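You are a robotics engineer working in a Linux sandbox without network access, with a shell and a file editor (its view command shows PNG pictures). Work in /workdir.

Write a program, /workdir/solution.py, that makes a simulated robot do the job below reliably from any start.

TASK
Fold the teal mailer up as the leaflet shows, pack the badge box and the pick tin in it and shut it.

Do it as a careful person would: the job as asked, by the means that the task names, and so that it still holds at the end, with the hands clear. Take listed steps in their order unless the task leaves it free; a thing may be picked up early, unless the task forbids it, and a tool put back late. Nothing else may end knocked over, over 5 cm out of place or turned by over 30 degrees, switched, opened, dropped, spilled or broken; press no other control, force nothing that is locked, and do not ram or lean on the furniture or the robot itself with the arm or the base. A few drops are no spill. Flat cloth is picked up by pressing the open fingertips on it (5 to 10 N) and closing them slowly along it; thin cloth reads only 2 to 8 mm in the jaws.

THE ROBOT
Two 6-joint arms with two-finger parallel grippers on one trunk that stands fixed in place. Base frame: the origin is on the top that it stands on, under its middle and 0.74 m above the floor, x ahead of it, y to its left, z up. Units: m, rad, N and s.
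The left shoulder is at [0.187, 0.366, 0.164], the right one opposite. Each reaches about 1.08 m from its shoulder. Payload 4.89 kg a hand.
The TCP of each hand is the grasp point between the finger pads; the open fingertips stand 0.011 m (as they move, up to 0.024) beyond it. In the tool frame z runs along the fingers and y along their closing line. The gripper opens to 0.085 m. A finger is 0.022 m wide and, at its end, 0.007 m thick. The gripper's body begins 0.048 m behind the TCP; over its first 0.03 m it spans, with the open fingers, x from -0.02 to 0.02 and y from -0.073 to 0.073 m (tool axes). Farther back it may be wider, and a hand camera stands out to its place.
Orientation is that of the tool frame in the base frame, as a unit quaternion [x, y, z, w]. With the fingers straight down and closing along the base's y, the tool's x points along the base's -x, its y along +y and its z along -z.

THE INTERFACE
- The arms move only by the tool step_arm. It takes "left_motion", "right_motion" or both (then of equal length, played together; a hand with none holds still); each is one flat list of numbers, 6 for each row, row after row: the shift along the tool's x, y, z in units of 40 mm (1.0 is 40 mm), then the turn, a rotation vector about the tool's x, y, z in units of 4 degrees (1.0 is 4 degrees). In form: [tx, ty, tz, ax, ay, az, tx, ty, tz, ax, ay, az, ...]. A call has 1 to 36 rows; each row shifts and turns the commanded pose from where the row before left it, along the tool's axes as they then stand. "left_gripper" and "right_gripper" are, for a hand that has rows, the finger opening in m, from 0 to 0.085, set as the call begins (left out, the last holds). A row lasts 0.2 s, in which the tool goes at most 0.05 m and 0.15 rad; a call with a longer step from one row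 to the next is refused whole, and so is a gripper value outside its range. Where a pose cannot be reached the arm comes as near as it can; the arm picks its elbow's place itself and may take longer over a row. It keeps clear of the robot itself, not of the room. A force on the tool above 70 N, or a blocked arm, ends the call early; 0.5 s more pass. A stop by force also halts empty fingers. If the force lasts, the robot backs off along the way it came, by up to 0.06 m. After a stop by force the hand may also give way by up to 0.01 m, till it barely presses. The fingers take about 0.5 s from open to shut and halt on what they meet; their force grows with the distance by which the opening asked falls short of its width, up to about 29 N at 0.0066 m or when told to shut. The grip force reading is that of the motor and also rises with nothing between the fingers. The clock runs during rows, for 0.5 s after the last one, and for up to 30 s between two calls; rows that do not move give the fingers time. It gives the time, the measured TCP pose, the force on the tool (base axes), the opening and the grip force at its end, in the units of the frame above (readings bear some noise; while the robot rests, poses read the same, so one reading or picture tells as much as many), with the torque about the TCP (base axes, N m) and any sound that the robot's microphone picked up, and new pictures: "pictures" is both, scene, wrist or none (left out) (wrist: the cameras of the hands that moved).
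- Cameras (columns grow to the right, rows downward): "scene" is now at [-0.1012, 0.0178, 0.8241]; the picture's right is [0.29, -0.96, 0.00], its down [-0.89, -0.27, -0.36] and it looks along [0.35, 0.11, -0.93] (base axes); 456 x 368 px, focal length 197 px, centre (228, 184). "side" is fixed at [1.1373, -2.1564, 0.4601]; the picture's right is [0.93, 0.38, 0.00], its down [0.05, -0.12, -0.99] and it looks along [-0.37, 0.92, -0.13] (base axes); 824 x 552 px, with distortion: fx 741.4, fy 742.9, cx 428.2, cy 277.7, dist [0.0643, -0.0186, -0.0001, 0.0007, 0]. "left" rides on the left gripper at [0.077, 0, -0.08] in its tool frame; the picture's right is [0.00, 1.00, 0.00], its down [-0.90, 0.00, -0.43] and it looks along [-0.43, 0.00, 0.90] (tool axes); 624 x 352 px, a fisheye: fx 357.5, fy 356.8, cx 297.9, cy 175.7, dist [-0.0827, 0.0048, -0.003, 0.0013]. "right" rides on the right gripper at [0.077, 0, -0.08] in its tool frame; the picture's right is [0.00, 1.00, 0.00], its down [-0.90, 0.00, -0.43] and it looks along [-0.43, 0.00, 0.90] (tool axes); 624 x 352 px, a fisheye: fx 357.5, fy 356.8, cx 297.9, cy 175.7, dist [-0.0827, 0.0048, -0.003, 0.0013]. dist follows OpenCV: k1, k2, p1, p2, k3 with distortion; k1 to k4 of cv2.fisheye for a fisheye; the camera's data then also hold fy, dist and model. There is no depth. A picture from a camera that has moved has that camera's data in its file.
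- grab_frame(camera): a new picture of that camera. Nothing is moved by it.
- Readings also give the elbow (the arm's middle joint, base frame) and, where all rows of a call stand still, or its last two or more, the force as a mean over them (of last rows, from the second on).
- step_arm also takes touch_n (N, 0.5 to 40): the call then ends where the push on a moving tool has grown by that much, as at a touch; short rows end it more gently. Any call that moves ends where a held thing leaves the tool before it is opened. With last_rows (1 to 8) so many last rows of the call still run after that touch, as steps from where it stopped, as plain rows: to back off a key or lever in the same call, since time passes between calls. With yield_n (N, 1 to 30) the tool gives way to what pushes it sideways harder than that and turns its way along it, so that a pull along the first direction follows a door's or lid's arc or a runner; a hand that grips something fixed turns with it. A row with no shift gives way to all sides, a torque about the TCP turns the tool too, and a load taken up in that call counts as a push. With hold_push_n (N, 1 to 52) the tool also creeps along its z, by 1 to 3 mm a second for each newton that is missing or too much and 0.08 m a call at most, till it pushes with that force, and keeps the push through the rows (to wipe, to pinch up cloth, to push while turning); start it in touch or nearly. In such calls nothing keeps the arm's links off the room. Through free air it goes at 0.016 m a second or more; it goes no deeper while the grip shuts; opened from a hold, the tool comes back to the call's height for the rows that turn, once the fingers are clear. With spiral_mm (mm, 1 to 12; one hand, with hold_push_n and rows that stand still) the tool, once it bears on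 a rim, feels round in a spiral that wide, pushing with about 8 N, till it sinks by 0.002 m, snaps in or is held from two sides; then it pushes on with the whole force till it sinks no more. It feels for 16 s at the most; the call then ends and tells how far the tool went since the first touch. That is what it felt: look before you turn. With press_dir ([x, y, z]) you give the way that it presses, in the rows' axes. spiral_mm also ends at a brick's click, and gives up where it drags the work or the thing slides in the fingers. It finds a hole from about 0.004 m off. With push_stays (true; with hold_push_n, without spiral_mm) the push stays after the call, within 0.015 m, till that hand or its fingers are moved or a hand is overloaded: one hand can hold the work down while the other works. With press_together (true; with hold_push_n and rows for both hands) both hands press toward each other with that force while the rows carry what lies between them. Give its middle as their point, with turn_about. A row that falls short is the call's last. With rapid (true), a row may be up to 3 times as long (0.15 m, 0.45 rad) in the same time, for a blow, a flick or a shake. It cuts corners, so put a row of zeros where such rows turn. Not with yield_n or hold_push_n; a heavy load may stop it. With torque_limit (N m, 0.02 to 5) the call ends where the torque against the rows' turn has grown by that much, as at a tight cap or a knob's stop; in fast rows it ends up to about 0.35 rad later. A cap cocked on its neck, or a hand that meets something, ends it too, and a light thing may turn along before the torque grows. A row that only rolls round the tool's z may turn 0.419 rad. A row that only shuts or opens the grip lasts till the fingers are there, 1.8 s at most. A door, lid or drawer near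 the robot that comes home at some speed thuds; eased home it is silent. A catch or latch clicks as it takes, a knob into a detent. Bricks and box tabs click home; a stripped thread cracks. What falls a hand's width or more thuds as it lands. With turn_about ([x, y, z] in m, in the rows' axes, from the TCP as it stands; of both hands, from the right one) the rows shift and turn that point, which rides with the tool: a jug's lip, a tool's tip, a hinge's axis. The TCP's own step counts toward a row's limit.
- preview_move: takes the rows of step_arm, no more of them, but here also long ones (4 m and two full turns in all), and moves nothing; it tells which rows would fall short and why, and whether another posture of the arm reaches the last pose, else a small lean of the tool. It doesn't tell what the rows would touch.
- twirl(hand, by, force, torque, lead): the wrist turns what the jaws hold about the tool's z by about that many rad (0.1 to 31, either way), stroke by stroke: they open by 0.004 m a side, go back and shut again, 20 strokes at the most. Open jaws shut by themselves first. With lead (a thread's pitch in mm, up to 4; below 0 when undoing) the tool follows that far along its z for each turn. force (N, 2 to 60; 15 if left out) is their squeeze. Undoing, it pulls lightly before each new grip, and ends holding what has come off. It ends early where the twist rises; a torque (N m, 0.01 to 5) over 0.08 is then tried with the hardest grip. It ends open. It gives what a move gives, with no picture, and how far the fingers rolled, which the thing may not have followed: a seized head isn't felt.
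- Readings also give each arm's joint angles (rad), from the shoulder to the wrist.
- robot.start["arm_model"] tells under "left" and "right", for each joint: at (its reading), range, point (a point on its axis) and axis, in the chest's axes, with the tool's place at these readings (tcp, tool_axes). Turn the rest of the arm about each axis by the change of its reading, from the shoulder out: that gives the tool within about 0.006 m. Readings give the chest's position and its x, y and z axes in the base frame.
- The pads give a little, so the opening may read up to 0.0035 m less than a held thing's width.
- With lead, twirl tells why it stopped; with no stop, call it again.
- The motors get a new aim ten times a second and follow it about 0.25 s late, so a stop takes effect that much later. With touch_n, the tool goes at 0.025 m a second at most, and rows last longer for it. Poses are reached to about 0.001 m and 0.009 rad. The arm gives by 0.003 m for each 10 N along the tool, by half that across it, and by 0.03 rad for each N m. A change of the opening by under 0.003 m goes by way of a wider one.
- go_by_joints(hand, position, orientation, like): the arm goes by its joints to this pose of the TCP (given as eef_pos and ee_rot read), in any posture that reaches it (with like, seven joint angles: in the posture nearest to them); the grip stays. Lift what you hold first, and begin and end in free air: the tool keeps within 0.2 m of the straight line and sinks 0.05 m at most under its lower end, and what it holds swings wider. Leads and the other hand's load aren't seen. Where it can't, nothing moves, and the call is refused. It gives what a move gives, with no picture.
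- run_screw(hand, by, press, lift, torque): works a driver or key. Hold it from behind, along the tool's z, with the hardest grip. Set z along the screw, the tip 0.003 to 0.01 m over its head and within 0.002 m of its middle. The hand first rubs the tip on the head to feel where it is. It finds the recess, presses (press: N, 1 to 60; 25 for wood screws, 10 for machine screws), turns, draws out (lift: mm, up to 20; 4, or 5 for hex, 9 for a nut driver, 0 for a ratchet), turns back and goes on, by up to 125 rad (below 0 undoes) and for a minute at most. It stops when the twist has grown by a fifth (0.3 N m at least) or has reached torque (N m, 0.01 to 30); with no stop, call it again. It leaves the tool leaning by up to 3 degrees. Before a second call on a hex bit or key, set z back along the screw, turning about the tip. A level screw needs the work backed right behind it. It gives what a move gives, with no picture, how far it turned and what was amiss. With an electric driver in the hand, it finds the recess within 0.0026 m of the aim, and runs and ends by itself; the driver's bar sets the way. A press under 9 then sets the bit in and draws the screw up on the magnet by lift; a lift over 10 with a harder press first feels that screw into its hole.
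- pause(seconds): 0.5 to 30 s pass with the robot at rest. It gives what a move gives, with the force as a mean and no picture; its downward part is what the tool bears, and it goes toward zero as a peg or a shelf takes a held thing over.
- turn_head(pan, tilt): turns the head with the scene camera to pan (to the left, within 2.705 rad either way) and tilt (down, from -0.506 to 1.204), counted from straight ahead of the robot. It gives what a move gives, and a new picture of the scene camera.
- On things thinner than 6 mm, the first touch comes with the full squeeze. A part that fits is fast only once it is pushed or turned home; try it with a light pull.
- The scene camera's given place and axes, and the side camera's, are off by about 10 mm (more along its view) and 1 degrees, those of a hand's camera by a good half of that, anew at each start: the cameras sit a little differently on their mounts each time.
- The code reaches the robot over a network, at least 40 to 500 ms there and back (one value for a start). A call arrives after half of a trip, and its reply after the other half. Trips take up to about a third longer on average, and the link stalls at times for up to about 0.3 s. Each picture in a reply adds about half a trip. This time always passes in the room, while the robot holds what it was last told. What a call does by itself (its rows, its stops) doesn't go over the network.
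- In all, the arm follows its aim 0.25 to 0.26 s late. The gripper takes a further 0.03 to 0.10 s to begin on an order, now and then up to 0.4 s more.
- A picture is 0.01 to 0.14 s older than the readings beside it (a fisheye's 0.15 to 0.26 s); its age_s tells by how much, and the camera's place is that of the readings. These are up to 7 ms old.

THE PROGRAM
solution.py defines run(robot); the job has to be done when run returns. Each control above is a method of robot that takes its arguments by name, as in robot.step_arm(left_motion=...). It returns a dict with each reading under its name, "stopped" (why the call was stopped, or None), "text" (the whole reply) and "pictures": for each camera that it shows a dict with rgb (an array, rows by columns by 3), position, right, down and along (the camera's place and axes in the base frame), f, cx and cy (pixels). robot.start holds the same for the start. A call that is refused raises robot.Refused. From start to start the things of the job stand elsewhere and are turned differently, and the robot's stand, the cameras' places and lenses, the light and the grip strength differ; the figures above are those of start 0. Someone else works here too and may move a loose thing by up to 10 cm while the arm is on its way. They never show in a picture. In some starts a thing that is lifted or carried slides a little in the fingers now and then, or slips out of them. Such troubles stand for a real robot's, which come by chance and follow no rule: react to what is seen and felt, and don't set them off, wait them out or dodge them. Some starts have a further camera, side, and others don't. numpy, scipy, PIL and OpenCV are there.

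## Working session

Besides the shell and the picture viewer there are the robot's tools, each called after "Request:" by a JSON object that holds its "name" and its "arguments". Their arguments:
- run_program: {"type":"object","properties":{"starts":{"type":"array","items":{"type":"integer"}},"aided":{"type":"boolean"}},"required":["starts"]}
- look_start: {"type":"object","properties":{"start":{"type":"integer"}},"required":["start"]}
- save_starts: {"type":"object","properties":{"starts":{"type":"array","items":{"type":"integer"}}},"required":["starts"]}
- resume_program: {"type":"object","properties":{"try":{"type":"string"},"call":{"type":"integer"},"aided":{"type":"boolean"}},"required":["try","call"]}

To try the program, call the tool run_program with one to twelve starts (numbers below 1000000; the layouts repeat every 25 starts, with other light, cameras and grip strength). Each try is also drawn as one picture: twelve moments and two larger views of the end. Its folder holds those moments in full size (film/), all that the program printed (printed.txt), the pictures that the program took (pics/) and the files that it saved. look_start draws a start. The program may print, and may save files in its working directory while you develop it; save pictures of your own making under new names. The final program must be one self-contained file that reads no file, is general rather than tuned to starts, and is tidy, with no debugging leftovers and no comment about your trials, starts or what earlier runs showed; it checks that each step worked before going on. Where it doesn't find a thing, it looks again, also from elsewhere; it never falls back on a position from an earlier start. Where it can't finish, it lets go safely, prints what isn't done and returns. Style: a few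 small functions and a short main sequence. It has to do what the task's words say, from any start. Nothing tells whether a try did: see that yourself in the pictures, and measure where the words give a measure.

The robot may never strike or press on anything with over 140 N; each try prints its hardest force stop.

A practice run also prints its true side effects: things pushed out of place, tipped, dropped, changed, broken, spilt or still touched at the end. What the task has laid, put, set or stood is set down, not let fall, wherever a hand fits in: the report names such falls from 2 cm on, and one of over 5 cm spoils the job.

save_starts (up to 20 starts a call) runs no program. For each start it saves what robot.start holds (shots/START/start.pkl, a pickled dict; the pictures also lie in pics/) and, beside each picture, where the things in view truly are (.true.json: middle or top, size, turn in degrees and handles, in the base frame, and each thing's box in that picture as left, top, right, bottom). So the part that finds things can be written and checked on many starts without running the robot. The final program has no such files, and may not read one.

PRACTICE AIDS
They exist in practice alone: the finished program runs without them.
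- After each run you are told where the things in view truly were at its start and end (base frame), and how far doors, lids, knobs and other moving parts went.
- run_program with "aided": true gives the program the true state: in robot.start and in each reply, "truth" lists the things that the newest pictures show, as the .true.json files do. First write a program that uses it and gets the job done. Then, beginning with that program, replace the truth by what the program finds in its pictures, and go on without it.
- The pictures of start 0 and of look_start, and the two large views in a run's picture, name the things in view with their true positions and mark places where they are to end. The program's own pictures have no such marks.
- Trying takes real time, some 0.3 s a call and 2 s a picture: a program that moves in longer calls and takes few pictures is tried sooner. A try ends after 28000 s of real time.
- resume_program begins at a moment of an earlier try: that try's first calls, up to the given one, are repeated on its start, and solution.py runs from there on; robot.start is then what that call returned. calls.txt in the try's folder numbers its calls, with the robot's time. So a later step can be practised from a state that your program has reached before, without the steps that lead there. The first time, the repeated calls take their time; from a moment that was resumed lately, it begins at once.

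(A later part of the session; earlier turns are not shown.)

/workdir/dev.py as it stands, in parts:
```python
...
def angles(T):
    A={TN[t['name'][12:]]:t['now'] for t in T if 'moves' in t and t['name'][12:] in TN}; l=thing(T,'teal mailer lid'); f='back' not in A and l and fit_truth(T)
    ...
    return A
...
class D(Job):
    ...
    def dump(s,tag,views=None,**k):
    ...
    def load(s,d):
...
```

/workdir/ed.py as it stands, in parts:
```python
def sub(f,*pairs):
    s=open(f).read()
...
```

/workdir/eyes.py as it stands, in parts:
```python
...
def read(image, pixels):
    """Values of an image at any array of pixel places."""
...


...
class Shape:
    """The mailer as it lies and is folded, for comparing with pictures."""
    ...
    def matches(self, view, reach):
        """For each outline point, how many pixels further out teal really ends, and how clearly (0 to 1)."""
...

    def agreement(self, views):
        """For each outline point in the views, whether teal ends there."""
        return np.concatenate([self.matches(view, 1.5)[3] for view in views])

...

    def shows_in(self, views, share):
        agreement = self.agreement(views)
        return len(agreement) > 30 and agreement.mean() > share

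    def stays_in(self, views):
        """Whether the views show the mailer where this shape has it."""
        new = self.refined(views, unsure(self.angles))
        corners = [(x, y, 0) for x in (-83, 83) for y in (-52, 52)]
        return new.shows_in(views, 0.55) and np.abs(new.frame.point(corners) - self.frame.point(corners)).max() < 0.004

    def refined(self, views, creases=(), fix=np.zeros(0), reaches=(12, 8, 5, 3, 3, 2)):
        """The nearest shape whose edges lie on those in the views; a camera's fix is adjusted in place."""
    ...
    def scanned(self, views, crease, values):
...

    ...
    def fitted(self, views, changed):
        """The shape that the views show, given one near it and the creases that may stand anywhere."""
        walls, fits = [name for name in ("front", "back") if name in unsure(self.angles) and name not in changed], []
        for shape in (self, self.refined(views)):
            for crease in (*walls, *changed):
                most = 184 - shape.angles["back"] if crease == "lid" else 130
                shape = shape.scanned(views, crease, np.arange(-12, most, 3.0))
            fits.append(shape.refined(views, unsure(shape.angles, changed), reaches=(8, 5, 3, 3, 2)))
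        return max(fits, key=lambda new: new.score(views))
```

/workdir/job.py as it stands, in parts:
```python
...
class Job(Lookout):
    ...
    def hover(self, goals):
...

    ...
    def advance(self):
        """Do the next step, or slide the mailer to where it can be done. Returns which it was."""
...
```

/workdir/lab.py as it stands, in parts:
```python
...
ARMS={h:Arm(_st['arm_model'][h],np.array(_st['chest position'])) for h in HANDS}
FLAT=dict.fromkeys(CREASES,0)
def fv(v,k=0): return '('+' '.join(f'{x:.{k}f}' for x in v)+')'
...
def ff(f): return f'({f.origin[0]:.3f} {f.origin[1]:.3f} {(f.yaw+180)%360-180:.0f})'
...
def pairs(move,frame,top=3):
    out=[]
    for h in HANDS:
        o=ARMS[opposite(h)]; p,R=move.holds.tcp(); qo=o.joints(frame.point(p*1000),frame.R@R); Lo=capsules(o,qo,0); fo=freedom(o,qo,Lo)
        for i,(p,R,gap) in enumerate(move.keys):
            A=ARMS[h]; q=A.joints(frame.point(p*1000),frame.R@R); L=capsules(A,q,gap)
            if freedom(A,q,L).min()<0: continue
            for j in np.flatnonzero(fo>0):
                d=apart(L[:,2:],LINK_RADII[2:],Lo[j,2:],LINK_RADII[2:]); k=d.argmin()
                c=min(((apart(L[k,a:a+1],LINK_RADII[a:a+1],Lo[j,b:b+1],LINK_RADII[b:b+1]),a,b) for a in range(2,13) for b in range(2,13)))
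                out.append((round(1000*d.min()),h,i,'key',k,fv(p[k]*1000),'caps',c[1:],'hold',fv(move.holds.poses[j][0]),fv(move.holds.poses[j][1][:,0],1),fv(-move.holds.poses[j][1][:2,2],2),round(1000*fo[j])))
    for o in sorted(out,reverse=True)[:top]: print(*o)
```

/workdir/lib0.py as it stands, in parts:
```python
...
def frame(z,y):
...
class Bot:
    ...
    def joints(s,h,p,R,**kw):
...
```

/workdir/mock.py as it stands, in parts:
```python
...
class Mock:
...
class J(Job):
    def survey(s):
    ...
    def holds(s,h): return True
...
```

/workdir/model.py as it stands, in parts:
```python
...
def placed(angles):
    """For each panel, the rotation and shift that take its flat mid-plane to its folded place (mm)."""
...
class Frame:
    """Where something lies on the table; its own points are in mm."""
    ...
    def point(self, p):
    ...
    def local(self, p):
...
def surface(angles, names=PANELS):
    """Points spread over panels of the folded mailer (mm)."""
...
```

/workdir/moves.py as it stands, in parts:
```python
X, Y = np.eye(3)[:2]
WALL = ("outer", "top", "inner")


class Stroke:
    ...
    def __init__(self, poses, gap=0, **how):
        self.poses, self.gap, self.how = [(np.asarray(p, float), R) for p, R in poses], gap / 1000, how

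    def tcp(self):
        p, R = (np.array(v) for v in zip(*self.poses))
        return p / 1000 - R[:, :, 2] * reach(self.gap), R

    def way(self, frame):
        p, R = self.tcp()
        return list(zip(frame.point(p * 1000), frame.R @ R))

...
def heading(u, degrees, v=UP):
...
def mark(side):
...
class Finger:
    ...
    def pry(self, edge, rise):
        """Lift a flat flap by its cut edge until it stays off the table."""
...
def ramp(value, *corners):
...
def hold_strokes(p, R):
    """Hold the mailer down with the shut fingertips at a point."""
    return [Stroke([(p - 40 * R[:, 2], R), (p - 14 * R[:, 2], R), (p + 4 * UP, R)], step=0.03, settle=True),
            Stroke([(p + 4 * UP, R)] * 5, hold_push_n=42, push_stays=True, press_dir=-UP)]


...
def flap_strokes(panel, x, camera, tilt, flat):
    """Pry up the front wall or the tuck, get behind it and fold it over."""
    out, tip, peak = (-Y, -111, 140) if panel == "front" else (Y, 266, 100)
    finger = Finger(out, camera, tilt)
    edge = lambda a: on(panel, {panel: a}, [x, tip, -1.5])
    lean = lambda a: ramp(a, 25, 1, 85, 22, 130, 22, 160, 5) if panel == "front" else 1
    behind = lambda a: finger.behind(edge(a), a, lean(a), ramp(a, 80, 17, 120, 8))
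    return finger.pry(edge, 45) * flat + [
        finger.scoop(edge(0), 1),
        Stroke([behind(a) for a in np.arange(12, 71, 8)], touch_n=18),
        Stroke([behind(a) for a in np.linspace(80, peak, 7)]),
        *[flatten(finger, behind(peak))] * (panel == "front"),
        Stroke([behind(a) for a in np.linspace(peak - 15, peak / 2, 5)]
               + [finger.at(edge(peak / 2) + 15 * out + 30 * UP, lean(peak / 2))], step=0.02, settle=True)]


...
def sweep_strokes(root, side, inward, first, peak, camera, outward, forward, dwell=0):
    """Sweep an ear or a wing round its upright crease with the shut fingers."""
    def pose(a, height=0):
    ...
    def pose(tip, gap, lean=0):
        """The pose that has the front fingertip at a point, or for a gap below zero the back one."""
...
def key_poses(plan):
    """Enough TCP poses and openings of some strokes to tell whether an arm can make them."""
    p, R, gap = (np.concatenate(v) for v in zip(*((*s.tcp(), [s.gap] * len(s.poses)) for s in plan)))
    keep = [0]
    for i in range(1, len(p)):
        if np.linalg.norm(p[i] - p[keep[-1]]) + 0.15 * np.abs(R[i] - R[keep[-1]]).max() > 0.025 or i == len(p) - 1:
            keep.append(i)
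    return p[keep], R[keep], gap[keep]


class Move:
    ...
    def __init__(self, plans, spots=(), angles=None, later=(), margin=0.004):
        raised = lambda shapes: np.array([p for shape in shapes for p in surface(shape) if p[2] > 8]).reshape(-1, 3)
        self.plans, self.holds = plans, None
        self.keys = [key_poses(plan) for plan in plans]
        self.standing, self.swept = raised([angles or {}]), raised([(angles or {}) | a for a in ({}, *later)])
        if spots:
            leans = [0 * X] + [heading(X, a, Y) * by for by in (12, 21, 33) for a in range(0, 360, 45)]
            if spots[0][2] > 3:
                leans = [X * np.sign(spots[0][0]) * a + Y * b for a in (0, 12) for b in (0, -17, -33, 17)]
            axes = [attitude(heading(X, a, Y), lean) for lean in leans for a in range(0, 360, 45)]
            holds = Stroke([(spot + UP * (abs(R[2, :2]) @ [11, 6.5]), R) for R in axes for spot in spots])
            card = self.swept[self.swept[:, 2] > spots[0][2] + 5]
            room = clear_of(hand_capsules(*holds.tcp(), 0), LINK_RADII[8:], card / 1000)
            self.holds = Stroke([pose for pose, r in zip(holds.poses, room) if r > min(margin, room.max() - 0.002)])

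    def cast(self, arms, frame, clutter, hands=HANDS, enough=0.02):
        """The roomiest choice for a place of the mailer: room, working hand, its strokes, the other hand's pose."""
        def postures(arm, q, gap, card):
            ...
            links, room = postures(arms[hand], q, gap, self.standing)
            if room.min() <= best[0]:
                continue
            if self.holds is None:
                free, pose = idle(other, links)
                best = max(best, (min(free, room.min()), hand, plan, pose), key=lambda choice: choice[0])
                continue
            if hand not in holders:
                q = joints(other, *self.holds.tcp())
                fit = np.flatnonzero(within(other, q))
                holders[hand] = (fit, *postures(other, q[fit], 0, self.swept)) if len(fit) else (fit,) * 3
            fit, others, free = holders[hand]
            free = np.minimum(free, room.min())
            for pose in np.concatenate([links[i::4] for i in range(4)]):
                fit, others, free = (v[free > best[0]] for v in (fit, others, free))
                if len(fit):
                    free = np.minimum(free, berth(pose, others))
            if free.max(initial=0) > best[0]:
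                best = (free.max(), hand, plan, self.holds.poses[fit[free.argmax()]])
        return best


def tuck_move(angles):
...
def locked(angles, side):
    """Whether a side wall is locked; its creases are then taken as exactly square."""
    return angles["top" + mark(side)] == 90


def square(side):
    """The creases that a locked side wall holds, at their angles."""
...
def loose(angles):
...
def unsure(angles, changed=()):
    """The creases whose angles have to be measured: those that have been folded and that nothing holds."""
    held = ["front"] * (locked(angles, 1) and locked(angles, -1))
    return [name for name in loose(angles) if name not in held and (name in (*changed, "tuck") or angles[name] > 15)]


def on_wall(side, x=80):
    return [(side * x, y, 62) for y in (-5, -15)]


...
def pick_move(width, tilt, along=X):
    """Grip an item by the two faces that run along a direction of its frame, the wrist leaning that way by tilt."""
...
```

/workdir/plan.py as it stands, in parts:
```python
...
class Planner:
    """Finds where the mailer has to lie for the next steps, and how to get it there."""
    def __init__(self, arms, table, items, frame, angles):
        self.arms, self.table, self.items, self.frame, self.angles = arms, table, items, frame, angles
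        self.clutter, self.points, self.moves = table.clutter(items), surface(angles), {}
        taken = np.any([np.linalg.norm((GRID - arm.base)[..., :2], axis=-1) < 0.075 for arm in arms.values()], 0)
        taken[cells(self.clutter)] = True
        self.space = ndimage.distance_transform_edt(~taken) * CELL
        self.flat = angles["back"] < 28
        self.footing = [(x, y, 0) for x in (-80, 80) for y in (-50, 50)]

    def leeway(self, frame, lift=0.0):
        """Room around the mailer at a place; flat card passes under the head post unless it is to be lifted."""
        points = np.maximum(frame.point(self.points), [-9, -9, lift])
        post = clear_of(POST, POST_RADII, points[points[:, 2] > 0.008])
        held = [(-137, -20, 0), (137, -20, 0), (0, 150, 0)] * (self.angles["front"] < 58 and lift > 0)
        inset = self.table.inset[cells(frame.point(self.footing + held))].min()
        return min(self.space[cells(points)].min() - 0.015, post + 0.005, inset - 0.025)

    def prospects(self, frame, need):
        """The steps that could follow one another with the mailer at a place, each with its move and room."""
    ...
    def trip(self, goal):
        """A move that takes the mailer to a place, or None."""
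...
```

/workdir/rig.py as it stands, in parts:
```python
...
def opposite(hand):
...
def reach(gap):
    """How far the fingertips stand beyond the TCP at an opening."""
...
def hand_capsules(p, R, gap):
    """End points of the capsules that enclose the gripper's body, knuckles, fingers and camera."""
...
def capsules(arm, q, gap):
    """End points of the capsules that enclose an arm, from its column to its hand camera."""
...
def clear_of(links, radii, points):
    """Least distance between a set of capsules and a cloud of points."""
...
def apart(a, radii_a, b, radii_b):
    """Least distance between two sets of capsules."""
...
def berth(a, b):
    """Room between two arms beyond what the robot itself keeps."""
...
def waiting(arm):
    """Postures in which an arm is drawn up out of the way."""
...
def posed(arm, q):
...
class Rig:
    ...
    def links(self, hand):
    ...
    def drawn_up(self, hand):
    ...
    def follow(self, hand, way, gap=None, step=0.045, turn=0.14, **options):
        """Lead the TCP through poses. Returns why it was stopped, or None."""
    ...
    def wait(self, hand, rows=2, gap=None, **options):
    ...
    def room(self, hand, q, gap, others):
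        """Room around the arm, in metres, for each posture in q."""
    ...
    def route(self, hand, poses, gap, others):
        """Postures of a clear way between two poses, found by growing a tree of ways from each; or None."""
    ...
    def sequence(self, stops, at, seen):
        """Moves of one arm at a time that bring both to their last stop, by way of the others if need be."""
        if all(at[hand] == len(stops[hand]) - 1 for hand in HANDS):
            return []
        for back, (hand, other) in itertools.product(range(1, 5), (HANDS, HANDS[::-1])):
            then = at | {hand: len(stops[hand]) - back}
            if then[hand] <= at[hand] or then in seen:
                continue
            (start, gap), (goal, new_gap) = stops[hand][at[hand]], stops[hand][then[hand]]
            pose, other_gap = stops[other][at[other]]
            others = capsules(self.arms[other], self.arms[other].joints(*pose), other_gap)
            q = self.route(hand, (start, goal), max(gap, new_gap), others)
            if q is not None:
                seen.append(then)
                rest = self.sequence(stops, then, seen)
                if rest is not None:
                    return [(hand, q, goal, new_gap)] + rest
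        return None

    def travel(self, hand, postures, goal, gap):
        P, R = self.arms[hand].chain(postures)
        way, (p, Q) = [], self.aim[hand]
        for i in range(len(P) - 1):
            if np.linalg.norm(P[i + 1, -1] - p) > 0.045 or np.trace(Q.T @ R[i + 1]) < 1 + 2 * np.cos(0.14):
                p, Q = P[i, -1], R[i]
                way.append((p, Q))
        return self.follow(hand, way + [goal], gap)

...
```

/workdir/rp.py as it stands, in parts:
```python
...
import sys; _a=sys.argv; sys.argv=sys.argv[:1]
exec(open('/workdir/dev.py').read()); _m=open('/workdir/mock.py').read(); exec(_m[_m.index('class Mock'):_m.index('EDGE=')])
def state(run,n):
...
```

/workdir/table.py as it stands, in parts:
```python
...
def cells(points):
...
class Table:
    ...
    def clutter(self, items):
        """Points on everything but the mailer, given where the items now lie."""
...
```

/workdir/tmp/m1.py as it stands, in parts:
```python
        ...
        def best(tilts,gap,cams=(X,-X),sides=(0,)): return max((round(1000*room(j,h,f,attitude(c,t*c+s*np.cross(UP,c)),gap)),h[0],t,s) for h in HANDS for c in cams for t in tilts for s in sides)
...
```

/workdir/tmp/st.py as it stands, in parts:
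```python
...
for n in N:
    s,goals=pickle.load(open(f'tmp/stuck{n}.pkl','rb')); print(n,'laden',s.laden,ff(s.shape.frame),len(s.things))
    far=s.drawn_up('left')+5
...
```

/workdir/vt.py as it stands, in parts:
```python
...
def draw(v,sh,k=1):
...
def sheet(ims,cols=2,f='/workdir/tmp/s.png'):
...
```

```bash
cd /workdir; export OMP_NUM_THREADS=1 OPENBLAS_NUM_THREADS=1; cat > tmp/st2.py <<'E'
exec(open('/workdir/rp.py').read())
def detail(s,h,pose,gap,others):
    A=s.arms[h]; q=A.joints(*pose)[None]; L=capsules(A,q,gap); lim=np.degrees(np.minimum(q-A.range[:,0],A.range[:,1]-q))[0]
    th=[min(999,1000*clear_of(L[0,i:i+1],LINK_RADII[i:i+1]+0.005,s.things)) for i in range(2,13)]
    return f'{fv(pose[0],2)} q{fv(np.degrees(q[0]))} lim{lim.argmin()}:{lim.min():.0f} post %.0f own %.0f other %.0f thing{np.argmin(th)+2}:{min(th):.0f}'%tuple(1000*v[0] for v in (apart(L[:,2:],LINK_RADII[2:],POST,POST_RADII),apart(L[:,6:],BERTHS[6:],L[:,:3],BERTHS[:3]),berth(L,others)))
def report(s,goals):
    G=lambda h:capsules(s.arms[h],s.arms[h].joints(*goals[h][0]),goals[h][1]) if h in goals else s.drawn_up(h)
    for h in HANDS:
        print('  ',h,'now ',detail(s,h,s.aim[h],s.gap[h],s.links(opposite(h))))
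        if h in goals:
            print('  ',h,'goal',detail(s,h,*goals[h],G(opposite(h)))); t=time.process_time(); far=s.drawn_up(opposite(h))
            w=posed(s.arms[h],waiting(s.arms[h])[0]); print('     out',s.route(h,(s.aim[h],w),s.gap[h],far) is not None,'in',s.route(h,(w,goals[h][0]),goals[h][1],far) is not None,'%.1fs'%(time.process_time()-t))
CASES=[]
class Halt(Exception): pass
for run,n in(('080_start4',169),('080_start4',257),('080_start20',176),('080_start11',233)):
    j=state(run,n)
    def grab(goals): CASES.append((f'{run}:{n}',j,goals)); raise Halt
    j.arrange=grab
    try: j.advance()
    except Halt: del j.arrange
_m=open('/workdir/mock.py').read(); exec('class J(Job): pass')
for n in (3,5,11,18,20,24): CASES.append((f'mock{n}',*pickle.load(open(f'tmp/stuck{n}.pkl','rb'))))
pickle.dump([(t,{k:v for k,v in s.__dict__.items() if k not in('robot','shape','table')},g) for t,s,g in CASES],open('tmp/cases.pkl','wb'))
for t,s,g in CASES: print(t); report(s,g)
E
python tmp/st2.py
```

```text
080_start4:169
   left now  (0.41 0.20 0.32) q(-2 -14 106 80 67 -119) lim5:56 post 181 own 236 other 197 thing2:145
   left goal (0.30 0.04 0.07) q(36 4 137 150 84 -31) lim2:27 post 165 own 132 other 190 thing9:9
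     out True in True 0.0s
   right now  (0.52 -0.06 0.32) q(18 20 69 68 74 -145) lim5:30 post 185 own 255 other 197 thing2:999
   right goal (0.28 -0.18 0.09) q(-9 -17 148 106 55 -99) lim2:16 post 172 own 71 other 190 thing10:29
     out True in True 0.0s
080_start4:257
   left now  (0.57 0.19 0.32) q(7 21 66 62 83 -165) lim5:10 post 187 own 255 other 197 thing2:173
   left goal (0.40 0.13 0.07) q(28 11 121 124 99 -95) lim2:43 post 193 own 199 other 168 thing11:23
     out True in True 0.0s
   right now  (0.41 -0.05 0.32) q(19 -7 105 101 64 -83) lim2:59 post 190 own 242 other 197 thing2:999
   right goal (0.19 0.03 0.09) q(58 14 149 205 91 1) lim2:15 post 49 own 64 other 168 thing10:18
     out True in True 0.3s
080_start20:176
   left now  (0.32 -0.16 0.39) q(52 16 65 83 86 108) lim0:54 post 163 own 255 other 89 thing2:101
   left goal (0.28 -0.11 0.07) q(59 25 103 123 101 -158) lim5:17 post 124 own 246 other -14 thing9:20
     out True in True 0.0s
   right now  (0.51 -0.25 0.32) q(-4 5 87 70 76 -148) lim5:27 post 191 own 255 other 89 thing2:999
   right goal (0.48 0.01 0.09) q(27 42 69 71 77 -120) lim5:55 post 172 own 255 other -14 thing11:26
     out True in True 0.0s
080_start11:233
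   left now  (0.40 -0.13 0.33) q(38 24 63 72 68 -126) lim5:49 post 172 own 255 other 105 thing2:999
   left goal (0.22 -0.10 0.14) q(59 13 108 121 90 31) lim2:56 post 91 own 236 other 91 thing11:58
     out True in True 0.0s
   right now  (0.16 -0.07 0.37) q(58 -14 97 76 98 134) lim5:41 post 107 own 252 other 105 thing2:999
   right goal (0.31 -0.71 0.52) q(-70 -12 75 63 90 0) lim2:73 post 240 own 255 other 91 thing2:35
     out False in True 1.2s
mock3
   left now  (0.13 0.07 0.37) q(62 -16 98 74 97 137) lim5:38 post 81 own 251 other 117 thing2:999
   left goal (0.28 0.34 0.09) q(-20 -5 135 88 86 -145) lim2:29 post 206 own 81 other 89 thing2:5
     out False in False 2.0s
   right now  (0.36 0.13 0.33) q(40 21 67 75 68 -124) lim5:51 post 168 own 255 other 117 thing2:999
   right goal (0.15 0.14 0.06) q(55 19 128 164 61 -58) lim2:36 post 67 own 170 other 72 thing11:6
     out True in True 0.0s
mock5
   left now  (0.22 0.23 0.06) q(4 -10 142 101 80 15) lim2:22 post 187 own 50 other 98 thing2:-8
   left goal (0.31 0.40 0.25) q(-49 -23 121 59 75 -162) lim5:13 post 135 own 49 other 277 thing2:29
     out False in True 1.0s
   right now  (0.25 0.07 0.11) q(54 9 120 137 88 -5) lim2:44 post 112 own 203 other 98 thing11:48
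   right goal (0.40 0.04 0.32) q(30 12 80 79 68 -124) lim5:51 post 193 own 255 other 277 thing2:999
     out True in True 0.0s
mock11
   left now  (0.16 -0.03 0.11) q(61 1 135 152 92 8) lim2:29 post 46 own 140 other 98 thing10:48
   left goal (0.19 0.07 0.32) q(32 -36 125 101 67 -62) lim2:39 post 129 own 186 other 335 thing2:999
     out True in True 0.0s
   right now  (0.30 -0.09 0.06) q(35 18 111 96 91 -2) lim2:53 post 182 own 230 other 98 thing10:20
   right goal (0.02 -0.46 0.30) q(-159 -45 125 47 117 143) lim0:11 post 351 own 26 other 335 thing2:279
     out False in True 1.3s
mock18
   left now  (0.37 -0.02 0.32) q(30 6 88 82 67 -119) lim5:56 post 193 own 255 other 137 thing2:999
   left goal (0.22 -0.09 0.14) q(58 11 110 121 90 43) lim2:54 post 93 own 231 other 108 thing11:58
     out True in True 0.0s
   right now  (0.13 -0.03 0.37) q(66 -10 95 79 99 126) lim5:49 post 67 own 253 other 137 thing2:999
   right goal (0.31 -0.71 0.52) q(-70 -12 75 63 90 0) lim2:73 post 240 own 255 other 108 thing2:55
     out False in True 1.5s
mock20
   left now  (0.45 -0.14 0.39) q(45 23 57 83 92 -151) lim5:24 post 155 own 255 other 142 thing2:77
   left goal (0.37 -0.15 0.07) q(54 31 95 126 102 129) lim5:46 post 117 own 254 other -15 thing9:19
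     out True in True 0.0s
   right now  (0.36 -0.34 0.32) q(-33 -35 119 74 66 -113) lim2:45 post 83 own 132 other 142 thing2:999
   right goal (0.49 0.04 0.09) q(34 50 55 63 88 152) lim5:23 post 157 own 255 other -15 thing11:30
     out True in True 0.0s
mock24
   left now  (0.01 0.16 0.25) q(70 -39 129 90 90 -28) lim2:35 post 90 own 121 other 224 thing11:75
   left goal (0.16 0.42 0.38) q(-98 -51 109 32 98 164) lim5:11 post 70 own 57 other 39 thing2:92
     out False in True 1.4s
   right now  (0.17 -0.02 0.06) q(35 -1 145 143 57 132) lim2:19 post 69 own 85 other 224 thing11:41
   right goal (0.25 -0.02 0.32) q(33 -14 109 92 64 -97) lim2:55 post 178 own 233 other 39 thing2:999
     out True in True 0.0s
```

```bash
cd /workdir; sed -n '/=== call 52/,/=== call 82/p;/=== call 136/,/=== call 179/p;/=== call 257/,/=== call 262/p' runs/080_start4/log.txt | cut -c1-200; sed -n '168,176p;257,263p' runs/080_start4/calls.txt | cut -c1-300
```

```text
=== call 52
r7
  plan 0 ('(0 125 5)', '(1.0 0.0 -0.2)', '(0.21 -0.00)')
  62 - l (1 125 9) g0 F(-0 1 -0)  
  63 - l (0 126 4) g0 F(9 3 43)  
  65 0 r (-0 283 3) g0 F(-0 -0 -0)  
  67 1 r (-0 283 1) g0 F(-0 -0 -0)  
  68 2 r (1 282 -0) g0 F(-0 -1 -1)  
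  69 3 r! (-0 277 -0) g0 F(1 1 0)  
  70 4 r (-0 277 -0) g0 F(-1 16 3)  
  71 5 r (-1 261 38) g0 F(-3 9 4) tuck=46 
  72 6 r (0 289 34) g0 F(-0 0 -0) tuck=18 
  74 7 r (-0 285 3) g0 F(-2 -0 -1)  
  75 8 r! (-1 278 -0) g0 F(-1 -1 2)  
[the right hand stopped: stopped in row 2 (right hand): the force on the tool changed by as much as was asked; ]
-> 97% (47) err(-1.4 -0.5 0.1)
  fit 0.8s true 
  now (0.303 0.001 112) tuck=17 t=171 cpu=2
=== call 82
=== call 136
r26
  plan 1 ('(120 20 10)', '(0.9 0.1 -0.4)', '(0.39 -0.39)')
  145 - l (120 19 14) g0 F(0 1 1)  
  146 - l (120 19 7) g0 F(5 6 40)  
  149 0 r (66 -128 5) g0 F(-0 0 0)  
  150 1 r (66 -128 3) g0 F(0 0 0)  
  151 2 r (66 -127 1) g0 F(0 -0 0)  
  152 3 r! (66 -122 2) g0 F(-1 -1 -0)  
  153 4 r (64 -121 3) g0 F(-3 -16 -0)  M(1 2 -1 0)
  154 5 r (67 -99 43) g0 F(0 -1 1) F=17 M(-0 2 -1 0)
  155 6 r (66 -134 37) g0 F(0 -1 0)  M(-0 2 -1 0)
  157 7 r (66 -130 4) g0 F(0 0 0)  M(-0 2 -1 0)
  158 8 r (66 -84 39) g0 F(-1 -4 -0) F=65 M(-0 2 -1 0)
  159 9 r (66 -27 35) g0 F(1 -4 2) F=135 M(-0 2 -1 0)
  161 10 r (67 -22 30) g0 F(2 -4 10) F=143 eF+=-18 eF-=-19 M(-0 2 -1 0)
  163 11 r (66 -100 85) g0 F(-1 1 -0) F=84 eF+=-6 eF-=-7 M(-0 2 -1 0)
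-> 94% (92) err(-0.7 -0.3 0.2) eF+0/-6 eF-0/-7
  fit 1.4s true F=84 B=86 tuck=12 eF+=-6 eF-=-7
  now (0.303 0.002 112) F=82 B=86 tuck=14 eB+=-11 eB-=-11 t=330 cpu=2
=== call 169
r23
  plan 0 ('(25 -15 5)', '(1.0 0.0 -0.2)', '(0.21 -0.00)')
[the arms did not get to their places]
-> 95% (32) err(-0.7 -0.1 0.3) eF+0/-6 eF-0/-7
  fit 2.2s true F=84 B=86 tuck=12 eF+=-6 eB+=-11 eF-=-7
  now (0.302 0.002 112) F=83 B=86 tuck=14 eB+=-11 eB-=-13 t=336 cpu=3
=== call 174
r23
  plan 0 ('(25 -15 5)', '(1.0 0.0 -0.2)', '(0.21 -0.00)')
[the arms did not get to their places]
-> 95% (32) err(-0.5 -0.1 0.3) eF+0/-6 eF-0/-7
  fit 2.1s true F=84 B=86 tuck=12 eF+=-6 eB+=-11 eF-=-7
  now (0.302 0.002 112) F=83 B=86 tuck=14 eB+=-11 eB-=-13 t=342 cpu=3
=== call 179
=== call 257
r30
  plan 1 ('(50 -15 6)', '(1.0 -0.0 0.1)', '(-0.15 -0.15)')
[the arms did not get to their places]
-> 80% (32) err(-0.4 -0.9 -0.0) eF+0/-6 eF-0/-7
  fit 2.6s true F=71 B=74 tuck=12 eF+=-6 eB+=82 eF-=-7
  now (0.360 0.108 56) F=69 B=73 tuck=13 eB+=81 eB-=-13 t=546 cpu=4
=== call 262
168 329.9 s grab_frame
169 330.1 s grab_frame
170 333.6 s step_arm
171 334.6 s step_arm
172 335.7 s pause
173 335.8 s grab_frame
174 336.0 s grab_frame
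175 340.2 s step_arm
176 341.1 s step_arm
257 538.1 s grab_frame
258 543.8 s step_arm
259 544.8 s step_arm
260 545.9 s pause
261 546.0 s grab_frame
262 546.2 s grab_frame
263 552.2 s step_arm
```

```bash
cd /workdir; sed -n '/=== call 249/,/=== call 270/p' runs/080_start0/log.txt | cut -c1-300;  sed -n '/=== call 349/,$p' runs/080_start20/log.txt | cut -c1-200
```

```text
=== call 249
r29
  plan 0 ('(50 -15 3)', '(1.0 0.0 0.0)', '(-0.00 -0.00)')
  260 - l (50 -15 6) g0 F(-0 1 -0)  
  261 - l (51 -15 2) g0 F(9 5 39) F=87 
  262 0 r (-98 92 21) g0 F(0 1 0)  
    stopped: stopped in row 13 (left hand): the force on the tool passed its limit at 70 N (the readings are from after the stop); the commanded pose is now the me
  263 1 r! (-106 27 21) g0 F(-1 0 1) B=86 eB-=41 w-=5 M(14 -5 4 0)
[the right hand stopped: stopped in row 13 (left hand): the force on the tool passed its limit at 70 N (the rea]
-> 93% (17) err(-0.2 0.9 0.3) w-0/5 eF-80/84
  fit 2.4s true F=87 B=85 tuck=11 eF+=82 eB+=80 eF-=84 eB-=30 w-=5
  now (0.260 0.077 122) F=86 B=85 tuck=10 eF+=82 eB+=79 eF-=80 eB-=30 t=564 cpu=3
=== call 270
=== call 349
r3
  plan 0 ('(80 -5 63)', '(0.0 1.0 -0.0)', '(0.21 -0.00)')
  357 - l (80 -5 67) g0 F(-0 0 -0)  
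  358 - l (84 -6 61) g0 F(-0 2 40) i+=97 t+=82 M(-1 0 -0 4)
  360 0 r (-224 0 4) g0 F(0 -0 1) i+=95 t+=84 M(-1 0 -0 4)
  362 1 r (-224 0 1) g0 F(0 -1 1)  M(-1 0 -0 4)
  363 2 r (-223 1 0) g0 F(-0 -1 2)  M(-0 -1 -0 4)
  364 3 r! (-221 -0 0) g0 F(-0 1 0) t+=86 M(-0 -1 -0 4)
  365 4 r (-216 -0 0) g0 F(-15 0 3)  M(1 -0 -0 4)
  366 5 r (-161 -1 50) g0 F(-1 -0 1) i+=92 i-=15 o-=9 t-=56 M(2 -1 -0 2)
[the right hand slid off the card]
  now (0.435 -0.047 -31) F=85 B=82 tuck=12 eF-=90 eB-=77 o-=86 t-=41 i-=66 L+ t=799 cpu=1
```

```bash
cd /workdir; export OMP_NUM_THREADS=1 OPENBLAS_NUM_THREADS=1; grep -B1 '=== call 249' runs/080_start0/log.txt; sed -n '/=== call 295/,/=== call 349/p' runs/080_start20/log.txt | cut -c1-130 | tail -32; for s in 4 2 1 0 20 11; do grep -h -A7 'plan' runs/080_start$s/log.txt | grep -c . >/dev/null; done
cat > tmp/w1.py <<'E'
exec(open('lab.py').read())
def dense(A,names):
    out=[]
    for n in names:
        o=np.array(PANELS[n][3],np.float32); g=[p for p in itertools.product(np.arange(-130,130,4.),np.arange(50,270,4.)) if cv2.pointPolygonTest(o,p,False)>=0]; R,t=placed(A)[n]; out.append(np.array(g)@R[:,:2].T+t)
    return np.vstack(out)/1000
for B in (72,80,87):
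    A=FLAT|{'back':B,'lid':1,'tuck':12,'front':85,'back ear-':-11}; P=dense(A,['wing-','lid','tuck']); root=on('back',A,-79.5*X+72*Y)
    for cam in (-30,-15,0,20,45):
      for lean in ((42,36),(48,36)):
        plan=sweep_strokes(root,-1,-Y,-11,165,heading(-X,cam,-Y),*lean); p,R=plan[1].tcp(); C=hand_capsules(p,R,0.)
        print(B,cam,lean[0],' '.join('%d:%3.0f@%-2d'%(i+8,1000*(c:=clear_of(C[:,i:i+1],LINK_RADII[8+i:9+i],P)).min(),c.argmin()) for i in range(5)),'low %.0f'%(1000*(C[...,2].min(-1)-LINK_RADII[8:])[:,[0,4]].min()),end=' | ')
      print()
E
python tmp/w1.py
```

```text
  now (0.261 0.059 115) F=87 B=76 tuck=11 eF+=82 eB+=80 eF-=81 eB-=-11 t=531 cpu=11
=== call 249
  309 4 r (224 -1 4) g0 F(0 -1 -0)  
  311 5 r (223 1 2) g0 F(1 -1 -1)  
  312 6 r (222 -0 0) g0 F(0 0 -0)  
  313 7 r! (218 0 1) g0 F(-0 1 -0)  
  314 8 r (218 -0 3) g0 F(16 -2 0)  
  315 9 r (179 -0 51) g0 F(2 -0 0) i+=53 o+=6 t+=13 
  316 10 r (230 0 35) g0 F(-0 1 -1) i+=23 o+=-0 t+=-0 
  317 11 r (226 0 3) g0 F(-1 0 -0)  
  318 12 r (189 -1 37) g0 F(1 -0 0) i+=36 o+=9 t+=6 
  319 13 r (97 -1 62) g0 F(0 1 -0) B=81 eB+=89 i+=23 o+=89 t+=2 
  320 14 r (76 1 72) g0 F(-1 -0 4) i+=65 t+=15 
  321 15 r (75 0 63) g0 F(1 -4 20) i+=37 o+=85 t+=78 
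  323 16 r (70 1 62) g0 F(1 -5 19) eB+=96 i+=33 o+=89 t+=82 
  324 17 r (105 1 130) g0 F(-1 0 0) eB+=80 i+=37 t+=46 
  325 18 r (116 10 56) g85 F(-1 -1 0) eB+=77 i+=47 o+=42 t+=55 
  326 19 r (51 10 74) g85 F(2 1 -0) B=79 eB+=90 i+=38 o+=90 t+=45 
  327 20 r (59 10 68) g66 F(2 1 -0) eF+=94 
  328 21 r (66 10 63) g49 F(2 -1 1)  
  329 22 r (61 37 44) g49 F(4 0 3) eB+=94 eF+=91 i+=57 t+=67 
  330 23 r (67 37 39) g37 F(6 -1 4) eF+=98 i+=68 t+=70 
    stopped: stopped in row 2 (right hand): the held thing left the tool; the commanded pose is now the measured one
  332 24 r (72 37 36) g27 F(2 2 2) eF+=91 i+=81 
  333 25 r (77 36 33) g19 F(4 2 2) i+=98 t+=68 
  334 26 r (79 36 33) g12 F(6 -1 1) eB+=91 i+=109 
  335 27 r (81 36 33) g9 F(6 0 2) i+=114 
    heard: click, click
  336 28 r (81 35 20) g9 F(2 1 34) B=82 i+=101 t+=80 
  337 29 r (80 35 91) g26 F(-1 0 -1) eB+=89 M(2 1 0 0)
-> 91% (51 4) err(1.0 0.0 0.1) eF-90/87 eB-77/81
  fit 1.5s true F=87 B=82 tuck=11 t+=78 i+=101 eF-=87 eB-=81
  now (0.435 -0.047 -31) F=85 B=82 tuck=12 eF-=90 eB-=77 L+ t=753 cpu=3
=== call 349
72 -30 42 8: 11@0  9: 18@0  10: 28@0  11: 24@6  12: 56@18 low 37 | 72 -30 48 8: 21@0  9: 26@0  10: 31@0  11: 30@0  12: 55@18 low 23 | 
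72 -15 42 8: 10@0  9: 19@0  10: 24@0  11: 29@18 12: 67@0  low 32 | 72 -15 48 8: 20@0  9: 28@0  10: 28@0  11: 29@18 12: 68@18 low 17 | 
72 0 42 8: 10@0  9: 17@0  10: 19@0  11: 30@18 12: 66@0  low 30 | 72 0 48 8: 19@0  9: 26@0  10: 24@0  11: 30@18 12: 76@0  low 15 | 
72 20 42 8:  9@0  9: 11@0  10: 12@0  11: 32@0  12: 64@0  low 28 | 72 20 48 8: 18@0  9: 20@0  10: 18@0  11: 32@18 12: 74@0  low 14 | 
72 45 42 8: 10@0  9:  2@0  10:  2@0  11: 32@0  12: 62@0  low 35 | 72 45 48 8: 19@0  9:  9@0  10:  8@0  11: 34@0  12: 70@0  low 23 | 
80 -30 42 8: 15@0  9: 20@9  10: 31@0  11: 22@9  12: 44@18 low 38 | 80 -30 48 8: 24@0  9: 25@9  10: 35@0  11: 27@18 12: 44@18 low 24 | 
80 -15 42 8: 14@0  9: 23@0  10: 27@0  11: 24@18 12: 57@18 low 33 | 80 -15 48 8: 23@0  9: 28@10 10: 31@0  11: 24@18 12: 57@18 low 18 | 
80 0 42 8: 13@0  9: 18@0  10: 21@0  11: 25@18 12: 69@0  low 30 | 80 0 48 8: 22@0  9: 27@0  10: 26@0  11: 24@18 12: 75@18 low 16 | 
80 20 42 8: 13@0  9:  8@0  10: 12@0  11: 27@18 12: 65@0  low 29 | 80 20 48 8: 22@0  9: 17@0  10: 19@0  11: 27@18 12: 75@0  low 15 | 
80 45 42 8: 14@0  9: -4@0  10: -1@0  11: 30@18 12: 60@0  low 36 | 80 45 48 8: 22@0  9:  3@0  10:  6@0  11: 30@18 12: 70@0  low 24 | 
87 -30 42 8: 19@0  9: 13@9  10: 32@18 11: 15@9  12: 33@18 low 38 | 87 -30 48 8: 28@0  9: 18@10 10: 32@18 11: 21@10 12: 34@18 low 24 | 
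87 -15 42 8: 19@0  9: 16@10 10: 29@0  11: 19@18 12: 47@18 low 33 | 87 -15 48 8: 27@0  9: 20@10 10: 31@18 11: 19@18 12: 48@18 low 18 | 
87 0 42 8: 19@0  9: 18@0  10: 23@0  11: 19@18 12: 65@18 low 31 | 87 0 48 8: 27@0  9: 20@18 10: 28@0  11: 19@18 12: 66@18 low 16 | 
87 20 42 8: 18@0  9:  5@0  10: 11@0  11: 22@18 12: 67@0  low 29 | 87 20 48 8: 26@0  9: 15@0  10: 19@0  11: 22@18 12: 76@0  low 15 | 
87 45 42 8: 19@0  9: -8@0  10: -4@0  11: 25@18 12: 61@0  low 36 | 87 45 48 8: 27@0  9:  2@0  10:  5@0  11: 25@18 12: 70@0  low 24 | 
```

```bash
cd /workdir; export OMP_NUM_THREADS=1 OPENBLAS_NUM_THREADS=1; cat > tmp/h1.py <<'E'
exec(open('tmp/ev.py').read())
ims=[]
for f in sorted(glob.glob('runs/080*/v*hover.pkl')):
    d=load(f); S=d['S']; V=d['V']
    if not d['ok']:
        new=S.refined(V,unsure(S.angles)); print(f,[len(S.agreement([v])) for v in V],S.agreement(V).mean(),new.agreement(V).mean(),S.frame.local(new.frame.origin)); ims+=[draw(v,S) for v in V]
sheet(ims)
E
python tmp/h1.py
```

```text
runs/080_start0/v0351_25hover.pkl [127] 0.3882068 0.66671365 [-1.798 -3.19   0.   ]
runs/080_start0/v0362_27hover.pkl [134] 0.3722627 0.49546814 [-1.861 -2.188  0.   ]
runs/080_start4/v0201_15hover.pkl [101, 53] 0.3573152 0.5395295 [-1.629 -0.167  0.   ]
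runs/080_start4/v0215_17hover.pkl [100, 53] 0.32096067 0.5444636 [-1.128 -0.418  0.   ]
```

View /workdir/tmp/s.png

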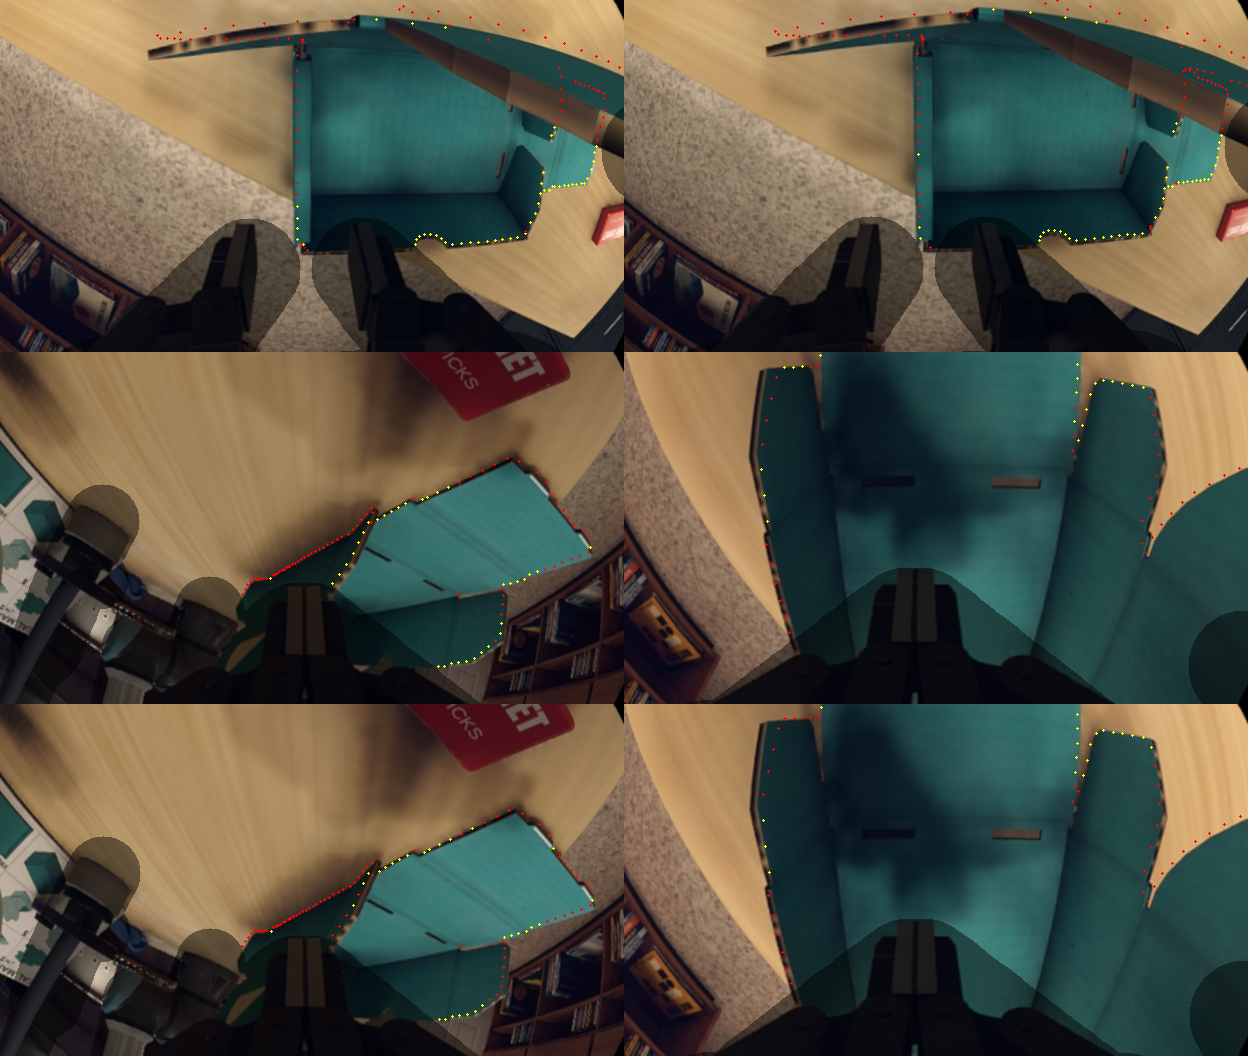

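```bash
cd /workdir; export OMP_NUM_THREADS=1 OPENBLAS_NUM_THREADS=1; cat > tmp/h2.py <<'E'
exec(open('tmp/ev.py').read())
rng=np.random.default_rng(0); R={}
corners=[(x,y,0) for x in(-83,83) for y in(-52,52)]
for f in sorted(glob.glob('runs/080*/v*hover.pkl')+glob.glob('runs/076_start4/v0[45]*hover.pkl')):
    d=load(f); S0=d['S']; V=d['V']
    for by in (0,8,15,30,60):
        S=Shape(Frame(*(S0.frame.origin+heading(X,rng.uniform(0,360),Y)*by/1000)[:2],S0.frame.yaw+rng.normal(0,by/10)),S0.angles)
        new=S.refined(V,unsure(S.angles)); c=lambda s,r:np.concatenate([s.matches(v,r)[3] for v in V])
        R.setdefault(by,[]).append((len(c(new,3)),c(new,1.5).mean(),c(new,5).mean(),c(S,8).mean(),1000*np.abs(new.frame.point(corners)-S.frame.point(corners)).max()))
pickle.dump(R,open('tmp/hov.pkl','wb'))
for by,r in R.items(): print(by,len(r)); print(np.nanpercentile(r,[0,3,10,50,90,97,100],axis=0).T.round(2))
for th,mm in((0.5,5),(0.55,5),(0.6,6)): print(th,mm,[np.mean([(x[2]>th)&(x[4]<mm) for x in r]).round(2) for r in R.values()])
E
python tmp/h2.py 2>&1 | grep -v Warn
```

```text
0 77
[[ 72.    82.    90.2  152.   220.8  251.76 296.  ]
 [  0.43   0.54   0.67   0.82   0.92   0.97   1.  ]
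 [  0.53   0.66   0.8    0.91   0.96   0.98   1.  ]
 [  0.51   0.58   0.8    0.92   0.97   0.98   0.99]
 [  0.4    0.45   0.57   1.38   2.63   3.55   4.38]]
8 77
[[ 72.    82.    94.   152.   221.4  257.6  297.  ]
 [  0.43   0.54   0.67   0.81   0.92   0.97   1.  ]
 [  0.5    0.62   0.77   0.9    0.96   0.98   1.  ]
 [  0.17   0.24   0.33   0.56   0.75   0.79   0.93]
 [  4.42   5.37   6.22   8.35  10.46  11.47  12.83]]
15 77
[[ 70.    79.84  88.6  150.   222.   251.76 297.  ]
 [  0.04   0.11   0.4    0.8    0.92   0.97   1.  ]
 [  0.07   0.15   0.49   0.89   0.96   0.98   1.  ]
 [  0.07   0.1    0.12   0.27   0.52   0.61   0.66]
 [  2.38   6.86  11.75  14.47  18.07  19.38  26.1 ]]
30 77
[[ 60.    66.84  89.2  154.   220.8  248.16 284.  ]
 [  0.02   0.04   0.06   0.24   0.85   0.92   0.94]
 [  0.04   0.05   0.09   0.32   0.92   0.95   0.97]
 [  0.     0.01   0.05   0.14   0.34   0.39   0.54]
 [  3.46   4.2    6.51  18.52  32.6   36.3   45.73]]
60 77
[[ 57.    74.84  83.2  143.   206.8  234.6  273.  ]
 [  0.     0.     0.01   0.06   0.21   0.33   0.66]
 [  0.     0.     0.01   0.1    0.29   0.43   0.84]
 [  0.     0.     0.01   0.06   0.19   0.27   0.41]
 [  0.     0.     3.26  15.4   37.96  56.68  64.62]]
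0.5 5 [np.float64(1.0), np.float64(0.03), np.float64(0.0), np.float64(0.0), np.float64(0.0)]
0.55 5 [np.float64(0.99), np.float64(0.03), np.float64(0.0), np.float64(0.0), np.float64(0.0)]
0.6 6 [np.float64(0.99), np.float64(0.08), np.float64(0.0), np.float64(0.0), np.float64(0.0)]
```

```bash
cd /workdir; export OMP_NUM_THREADS=1 OPENBLAS_NUM_THREADS=1; python - <<'E'
from ed import sub
sub('eyes.py','''    def agreement(self, views):
        """For each outline point in the views, whether teal ends there."""
        return np.concatenate([self.matches(view, 1.5)[3] for view in views])''','''    def agreement(self, views, reach=1.5):
        """For each outline point in the views, whether teal ends there."""
        return np.concatenate([self.matches(view, reach)[3] for view in views])''',
'''    def shows_in(self, views, share):
        agreement = self.agreement(views)''','''    def shows_in(self, views, share, reach=1.5):
        agreement = self.agreement(views, reach)''',
'new.shows_in(views, 0.55) and','new.shows_in(views, 0.45, 5) and','.max() < 0.004','.max() < 0.0055',
'''most = 184 - shape.angles["back"] if crease == "lid" else 130
                shape = shape.scanned(views, crease, np.arange(-12, most, 3.0))''','''most = 184 - round(shape.angles["back"]) if crease == "lid" else 130
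                shape = shape.scanned(views, crease, range(-11, most, 3))''')
sub('moves.py','''    return [name for name in loose(angles) if name not in held and (name in (*changed, "tuck") or angles[name] > 15)]''',
'''    folded = [name for name in CREASES if angles[name.partition(" ear")[0]] > 15]
    return [name for name in loose(angles) if name not in held and name in (*changed, *folded, "tuck")]''',
'''    return angles["top" + mark(side)] == 90''','''    return all(angles[name + mark(side)] == 90 for name in WALL)''',
'ramp(a, 80, 17, 120, 8))','ramp(a, 12, 11, 40, 17, 80, 17, 120, 8))','finger.pry(edge, 45)','finger.pry(edge, 48)',
'def on_wall(side, x=80):','def on_wall(side, x=78):',
'''                holders[hand] = (fit, *postures(other, q[fit], 0, self.swept)) if len(fit) else (fit,) * 3
            fit, others, free = holders[hand]
            free = np.minimum(free, room.min())
            for pose in np.concatenate([links[i::4] for i in range(4)]):
                fit, others, free = (v[free > best[0]] for v in (fit, others, free))
                if len(fit):
                    free = np.minimum(free, berth(pose, others))
''','''                holders[hand] = (fit, *postures(other, q[fit], 0, self.swept)) if len(fit) else (fit,) * 3
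            fit, others, free = holders[hand]
            free = np.minimum(free, room.min())
            for pose in np.concatenate([links[i::4] for i in range(4)]):
                fit, others, free = (v[free > best[0]] for v in (fit, others, free))
                if len(fit):
                    free = np.minimum(free, berth(pose, others))
            if len(fit):
                at, axes = (v[fit] for v in self.holds.tcp())
                above = capsules(other, joints(other, at - HOVER * axes[..., 2] / 1000, axes), 0)
                free = np.nan_to_num(np.min([free, berth(links[0], above), berth(links[-1], above)], 0))
''',
'(p - 40 * R[:, 2], R)','(p - HOVER * R[:, 2], R)','WALL = ("outer", "top", "inner")\n','WALL = ("outer", "top", "inner")\nHOVER = 40\n',
'''    def tcp(self):
        p, R = (np.array(v) for v in zip(*self.poses))
        return p / 1000 - R[:, :, 2] * reach(self.gap), R

''','',
'''        p, R = self.tcp()
        return list''','''        p, R = self.tcp
        return list''',
'''gap / 1000, how
''','''gap / 1000, how
        p, R = (np.array(v) for v in zip(*self.poses))
        self.tcp = p / 1000 - R[:, :, 2] * reach(self.gap), R
''','*s.tcp(),','*s.tcp,','*holds.tcp(), 0','*holds.tcp, 0','*self.holds.tcp())','*self.holds.tcp)','in self.holds.tcp())','in self.holds.tcp)')
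sub('lab.py','move.holds.tcp()','move.holds.tcp')
sub('rig.py','q = self.route(hand, (start, goal), max(gap, new_gap), others)','q = self.route(hand, (start, goal), min(gap, new_gap), others)',
'''        return self.follow(hand, way + [goal], gap)''','''        why = self.follow(hand, way + [goal], min(gap, self.gap[hand]))
        return why or gap > self.gap[hand] and self.wait(hand, 1, gap)''')
sub('plan.py','''        self.footing = [(x, y, 0) for x in (-80, 80) for y in (-50, 50)]
''','''        self.footing = [(x, y, 0) for x in (-80, 80) for y in (-50, 50)]
        raised = surface(angles | {"back": 80} if self.flat else angles)
        self.high = raised[raised[:, 2] > 90]
''',
'''        return min(self.space[cells(points)].min() - 0.015, post + 0.005, inset - 0.025)''',
'''        high = frame.point(self.high[:None if lift or not self.flat else 0])
        swing = [np.linalg.norm(high - arm.base, axis=1).min(initial=1) - arm.offset - 0.06 for arm in self.arms.values()]
        return min(self.space[cells(points)].min() - 0.015, post + 0.005, inset - 0.02, *swing)''')
E
python -c "
exec(open('lab.py').read()); print(ARMS['left'].base)"
cat > tmp/m3.py <<'E'
import sys; sys.argv=sys.argv[:1]
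exec(open('mock.py').read())
j=J(Mock(19)); j.n=19; j.survey(); j.shape=Shape(Frame(0.449,0.021,86),FLAT|square(1)|square(-1)|{'front':85,'back':85}); del j.items['badge box']
P=Planner(j.arms,j.table,j.items,j.shape.frame,j.shape.angles); f=j.items['pick tin']; things=np.vstack([j.table.clutter({}),P.frame.point(P.points)])
for t in (0,20,35,50,-35,-50): print(t,[round(1000*pick_move(75,t,Y).cast(j.arms,f,c,['right'])[0]) for c in (things,j.table.tall)])
m=pick_move(75,35,Y)
for p,R,g in m.keys: print(np.degrees(j.arms['right'].joints(f.point(p*1000),f.R@R)).round())
j=J(Mock(10)); j.n=10; j.survey(); P=Planner(j.arms,j.table,j.items,j.shape.frame,j.shape.angles); print(ff(P.frame),P.leeway(P.frame),P.leeway(P.frame,0.06),{k:ff(v) for k,v in j.items.items()})
pl=np.r_[P.frame.origin[:2],66]+np.random.uniform(-1,1,(20000,3))*[0.2,0.3,180]; ok=[p for p in pl if P.leeway(Frame(*p),0.06)>0]; print(len(ok))
for p in ok[:40]: print(ff(Frame(*p)),list(P.prospects(Frame(*p),0.005)),bool(P.trip(Frame(*p))))
E
python tmp/m3.py
```

```text
[0.06  0.42  0.164]
0 [0, 0]
20 [0, 0]
35 [0, 25]
50 [0, 17]
-35 [0, 0]
-50 [0, 0]
[[  50.   nan   nan   nan   88. -178.]
 [  50.   nan   nan   nan   88. -178.]
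 [  50.   nan   nan   nan   88. -178.]
 [  50.   nan   nan   nan   88. -178.]]
[[ 51.  75.  17. 127.  92.   3.]
 [ 51.  78.  21. 134.  92.   3.]
 [ 51.  80.  21. 136.  92.   3.]
 [ 51.  74.  21. 130.  92.   3.]]
(0.193 -0.048 66) 0.00999999999999997 -0.03549437153644299 {'badge box': '(0.216 -0.325 -43)', 'pick tin': '(0.086 0.295 -57)'}
1
(0.156 0.083 -44) [] False
```

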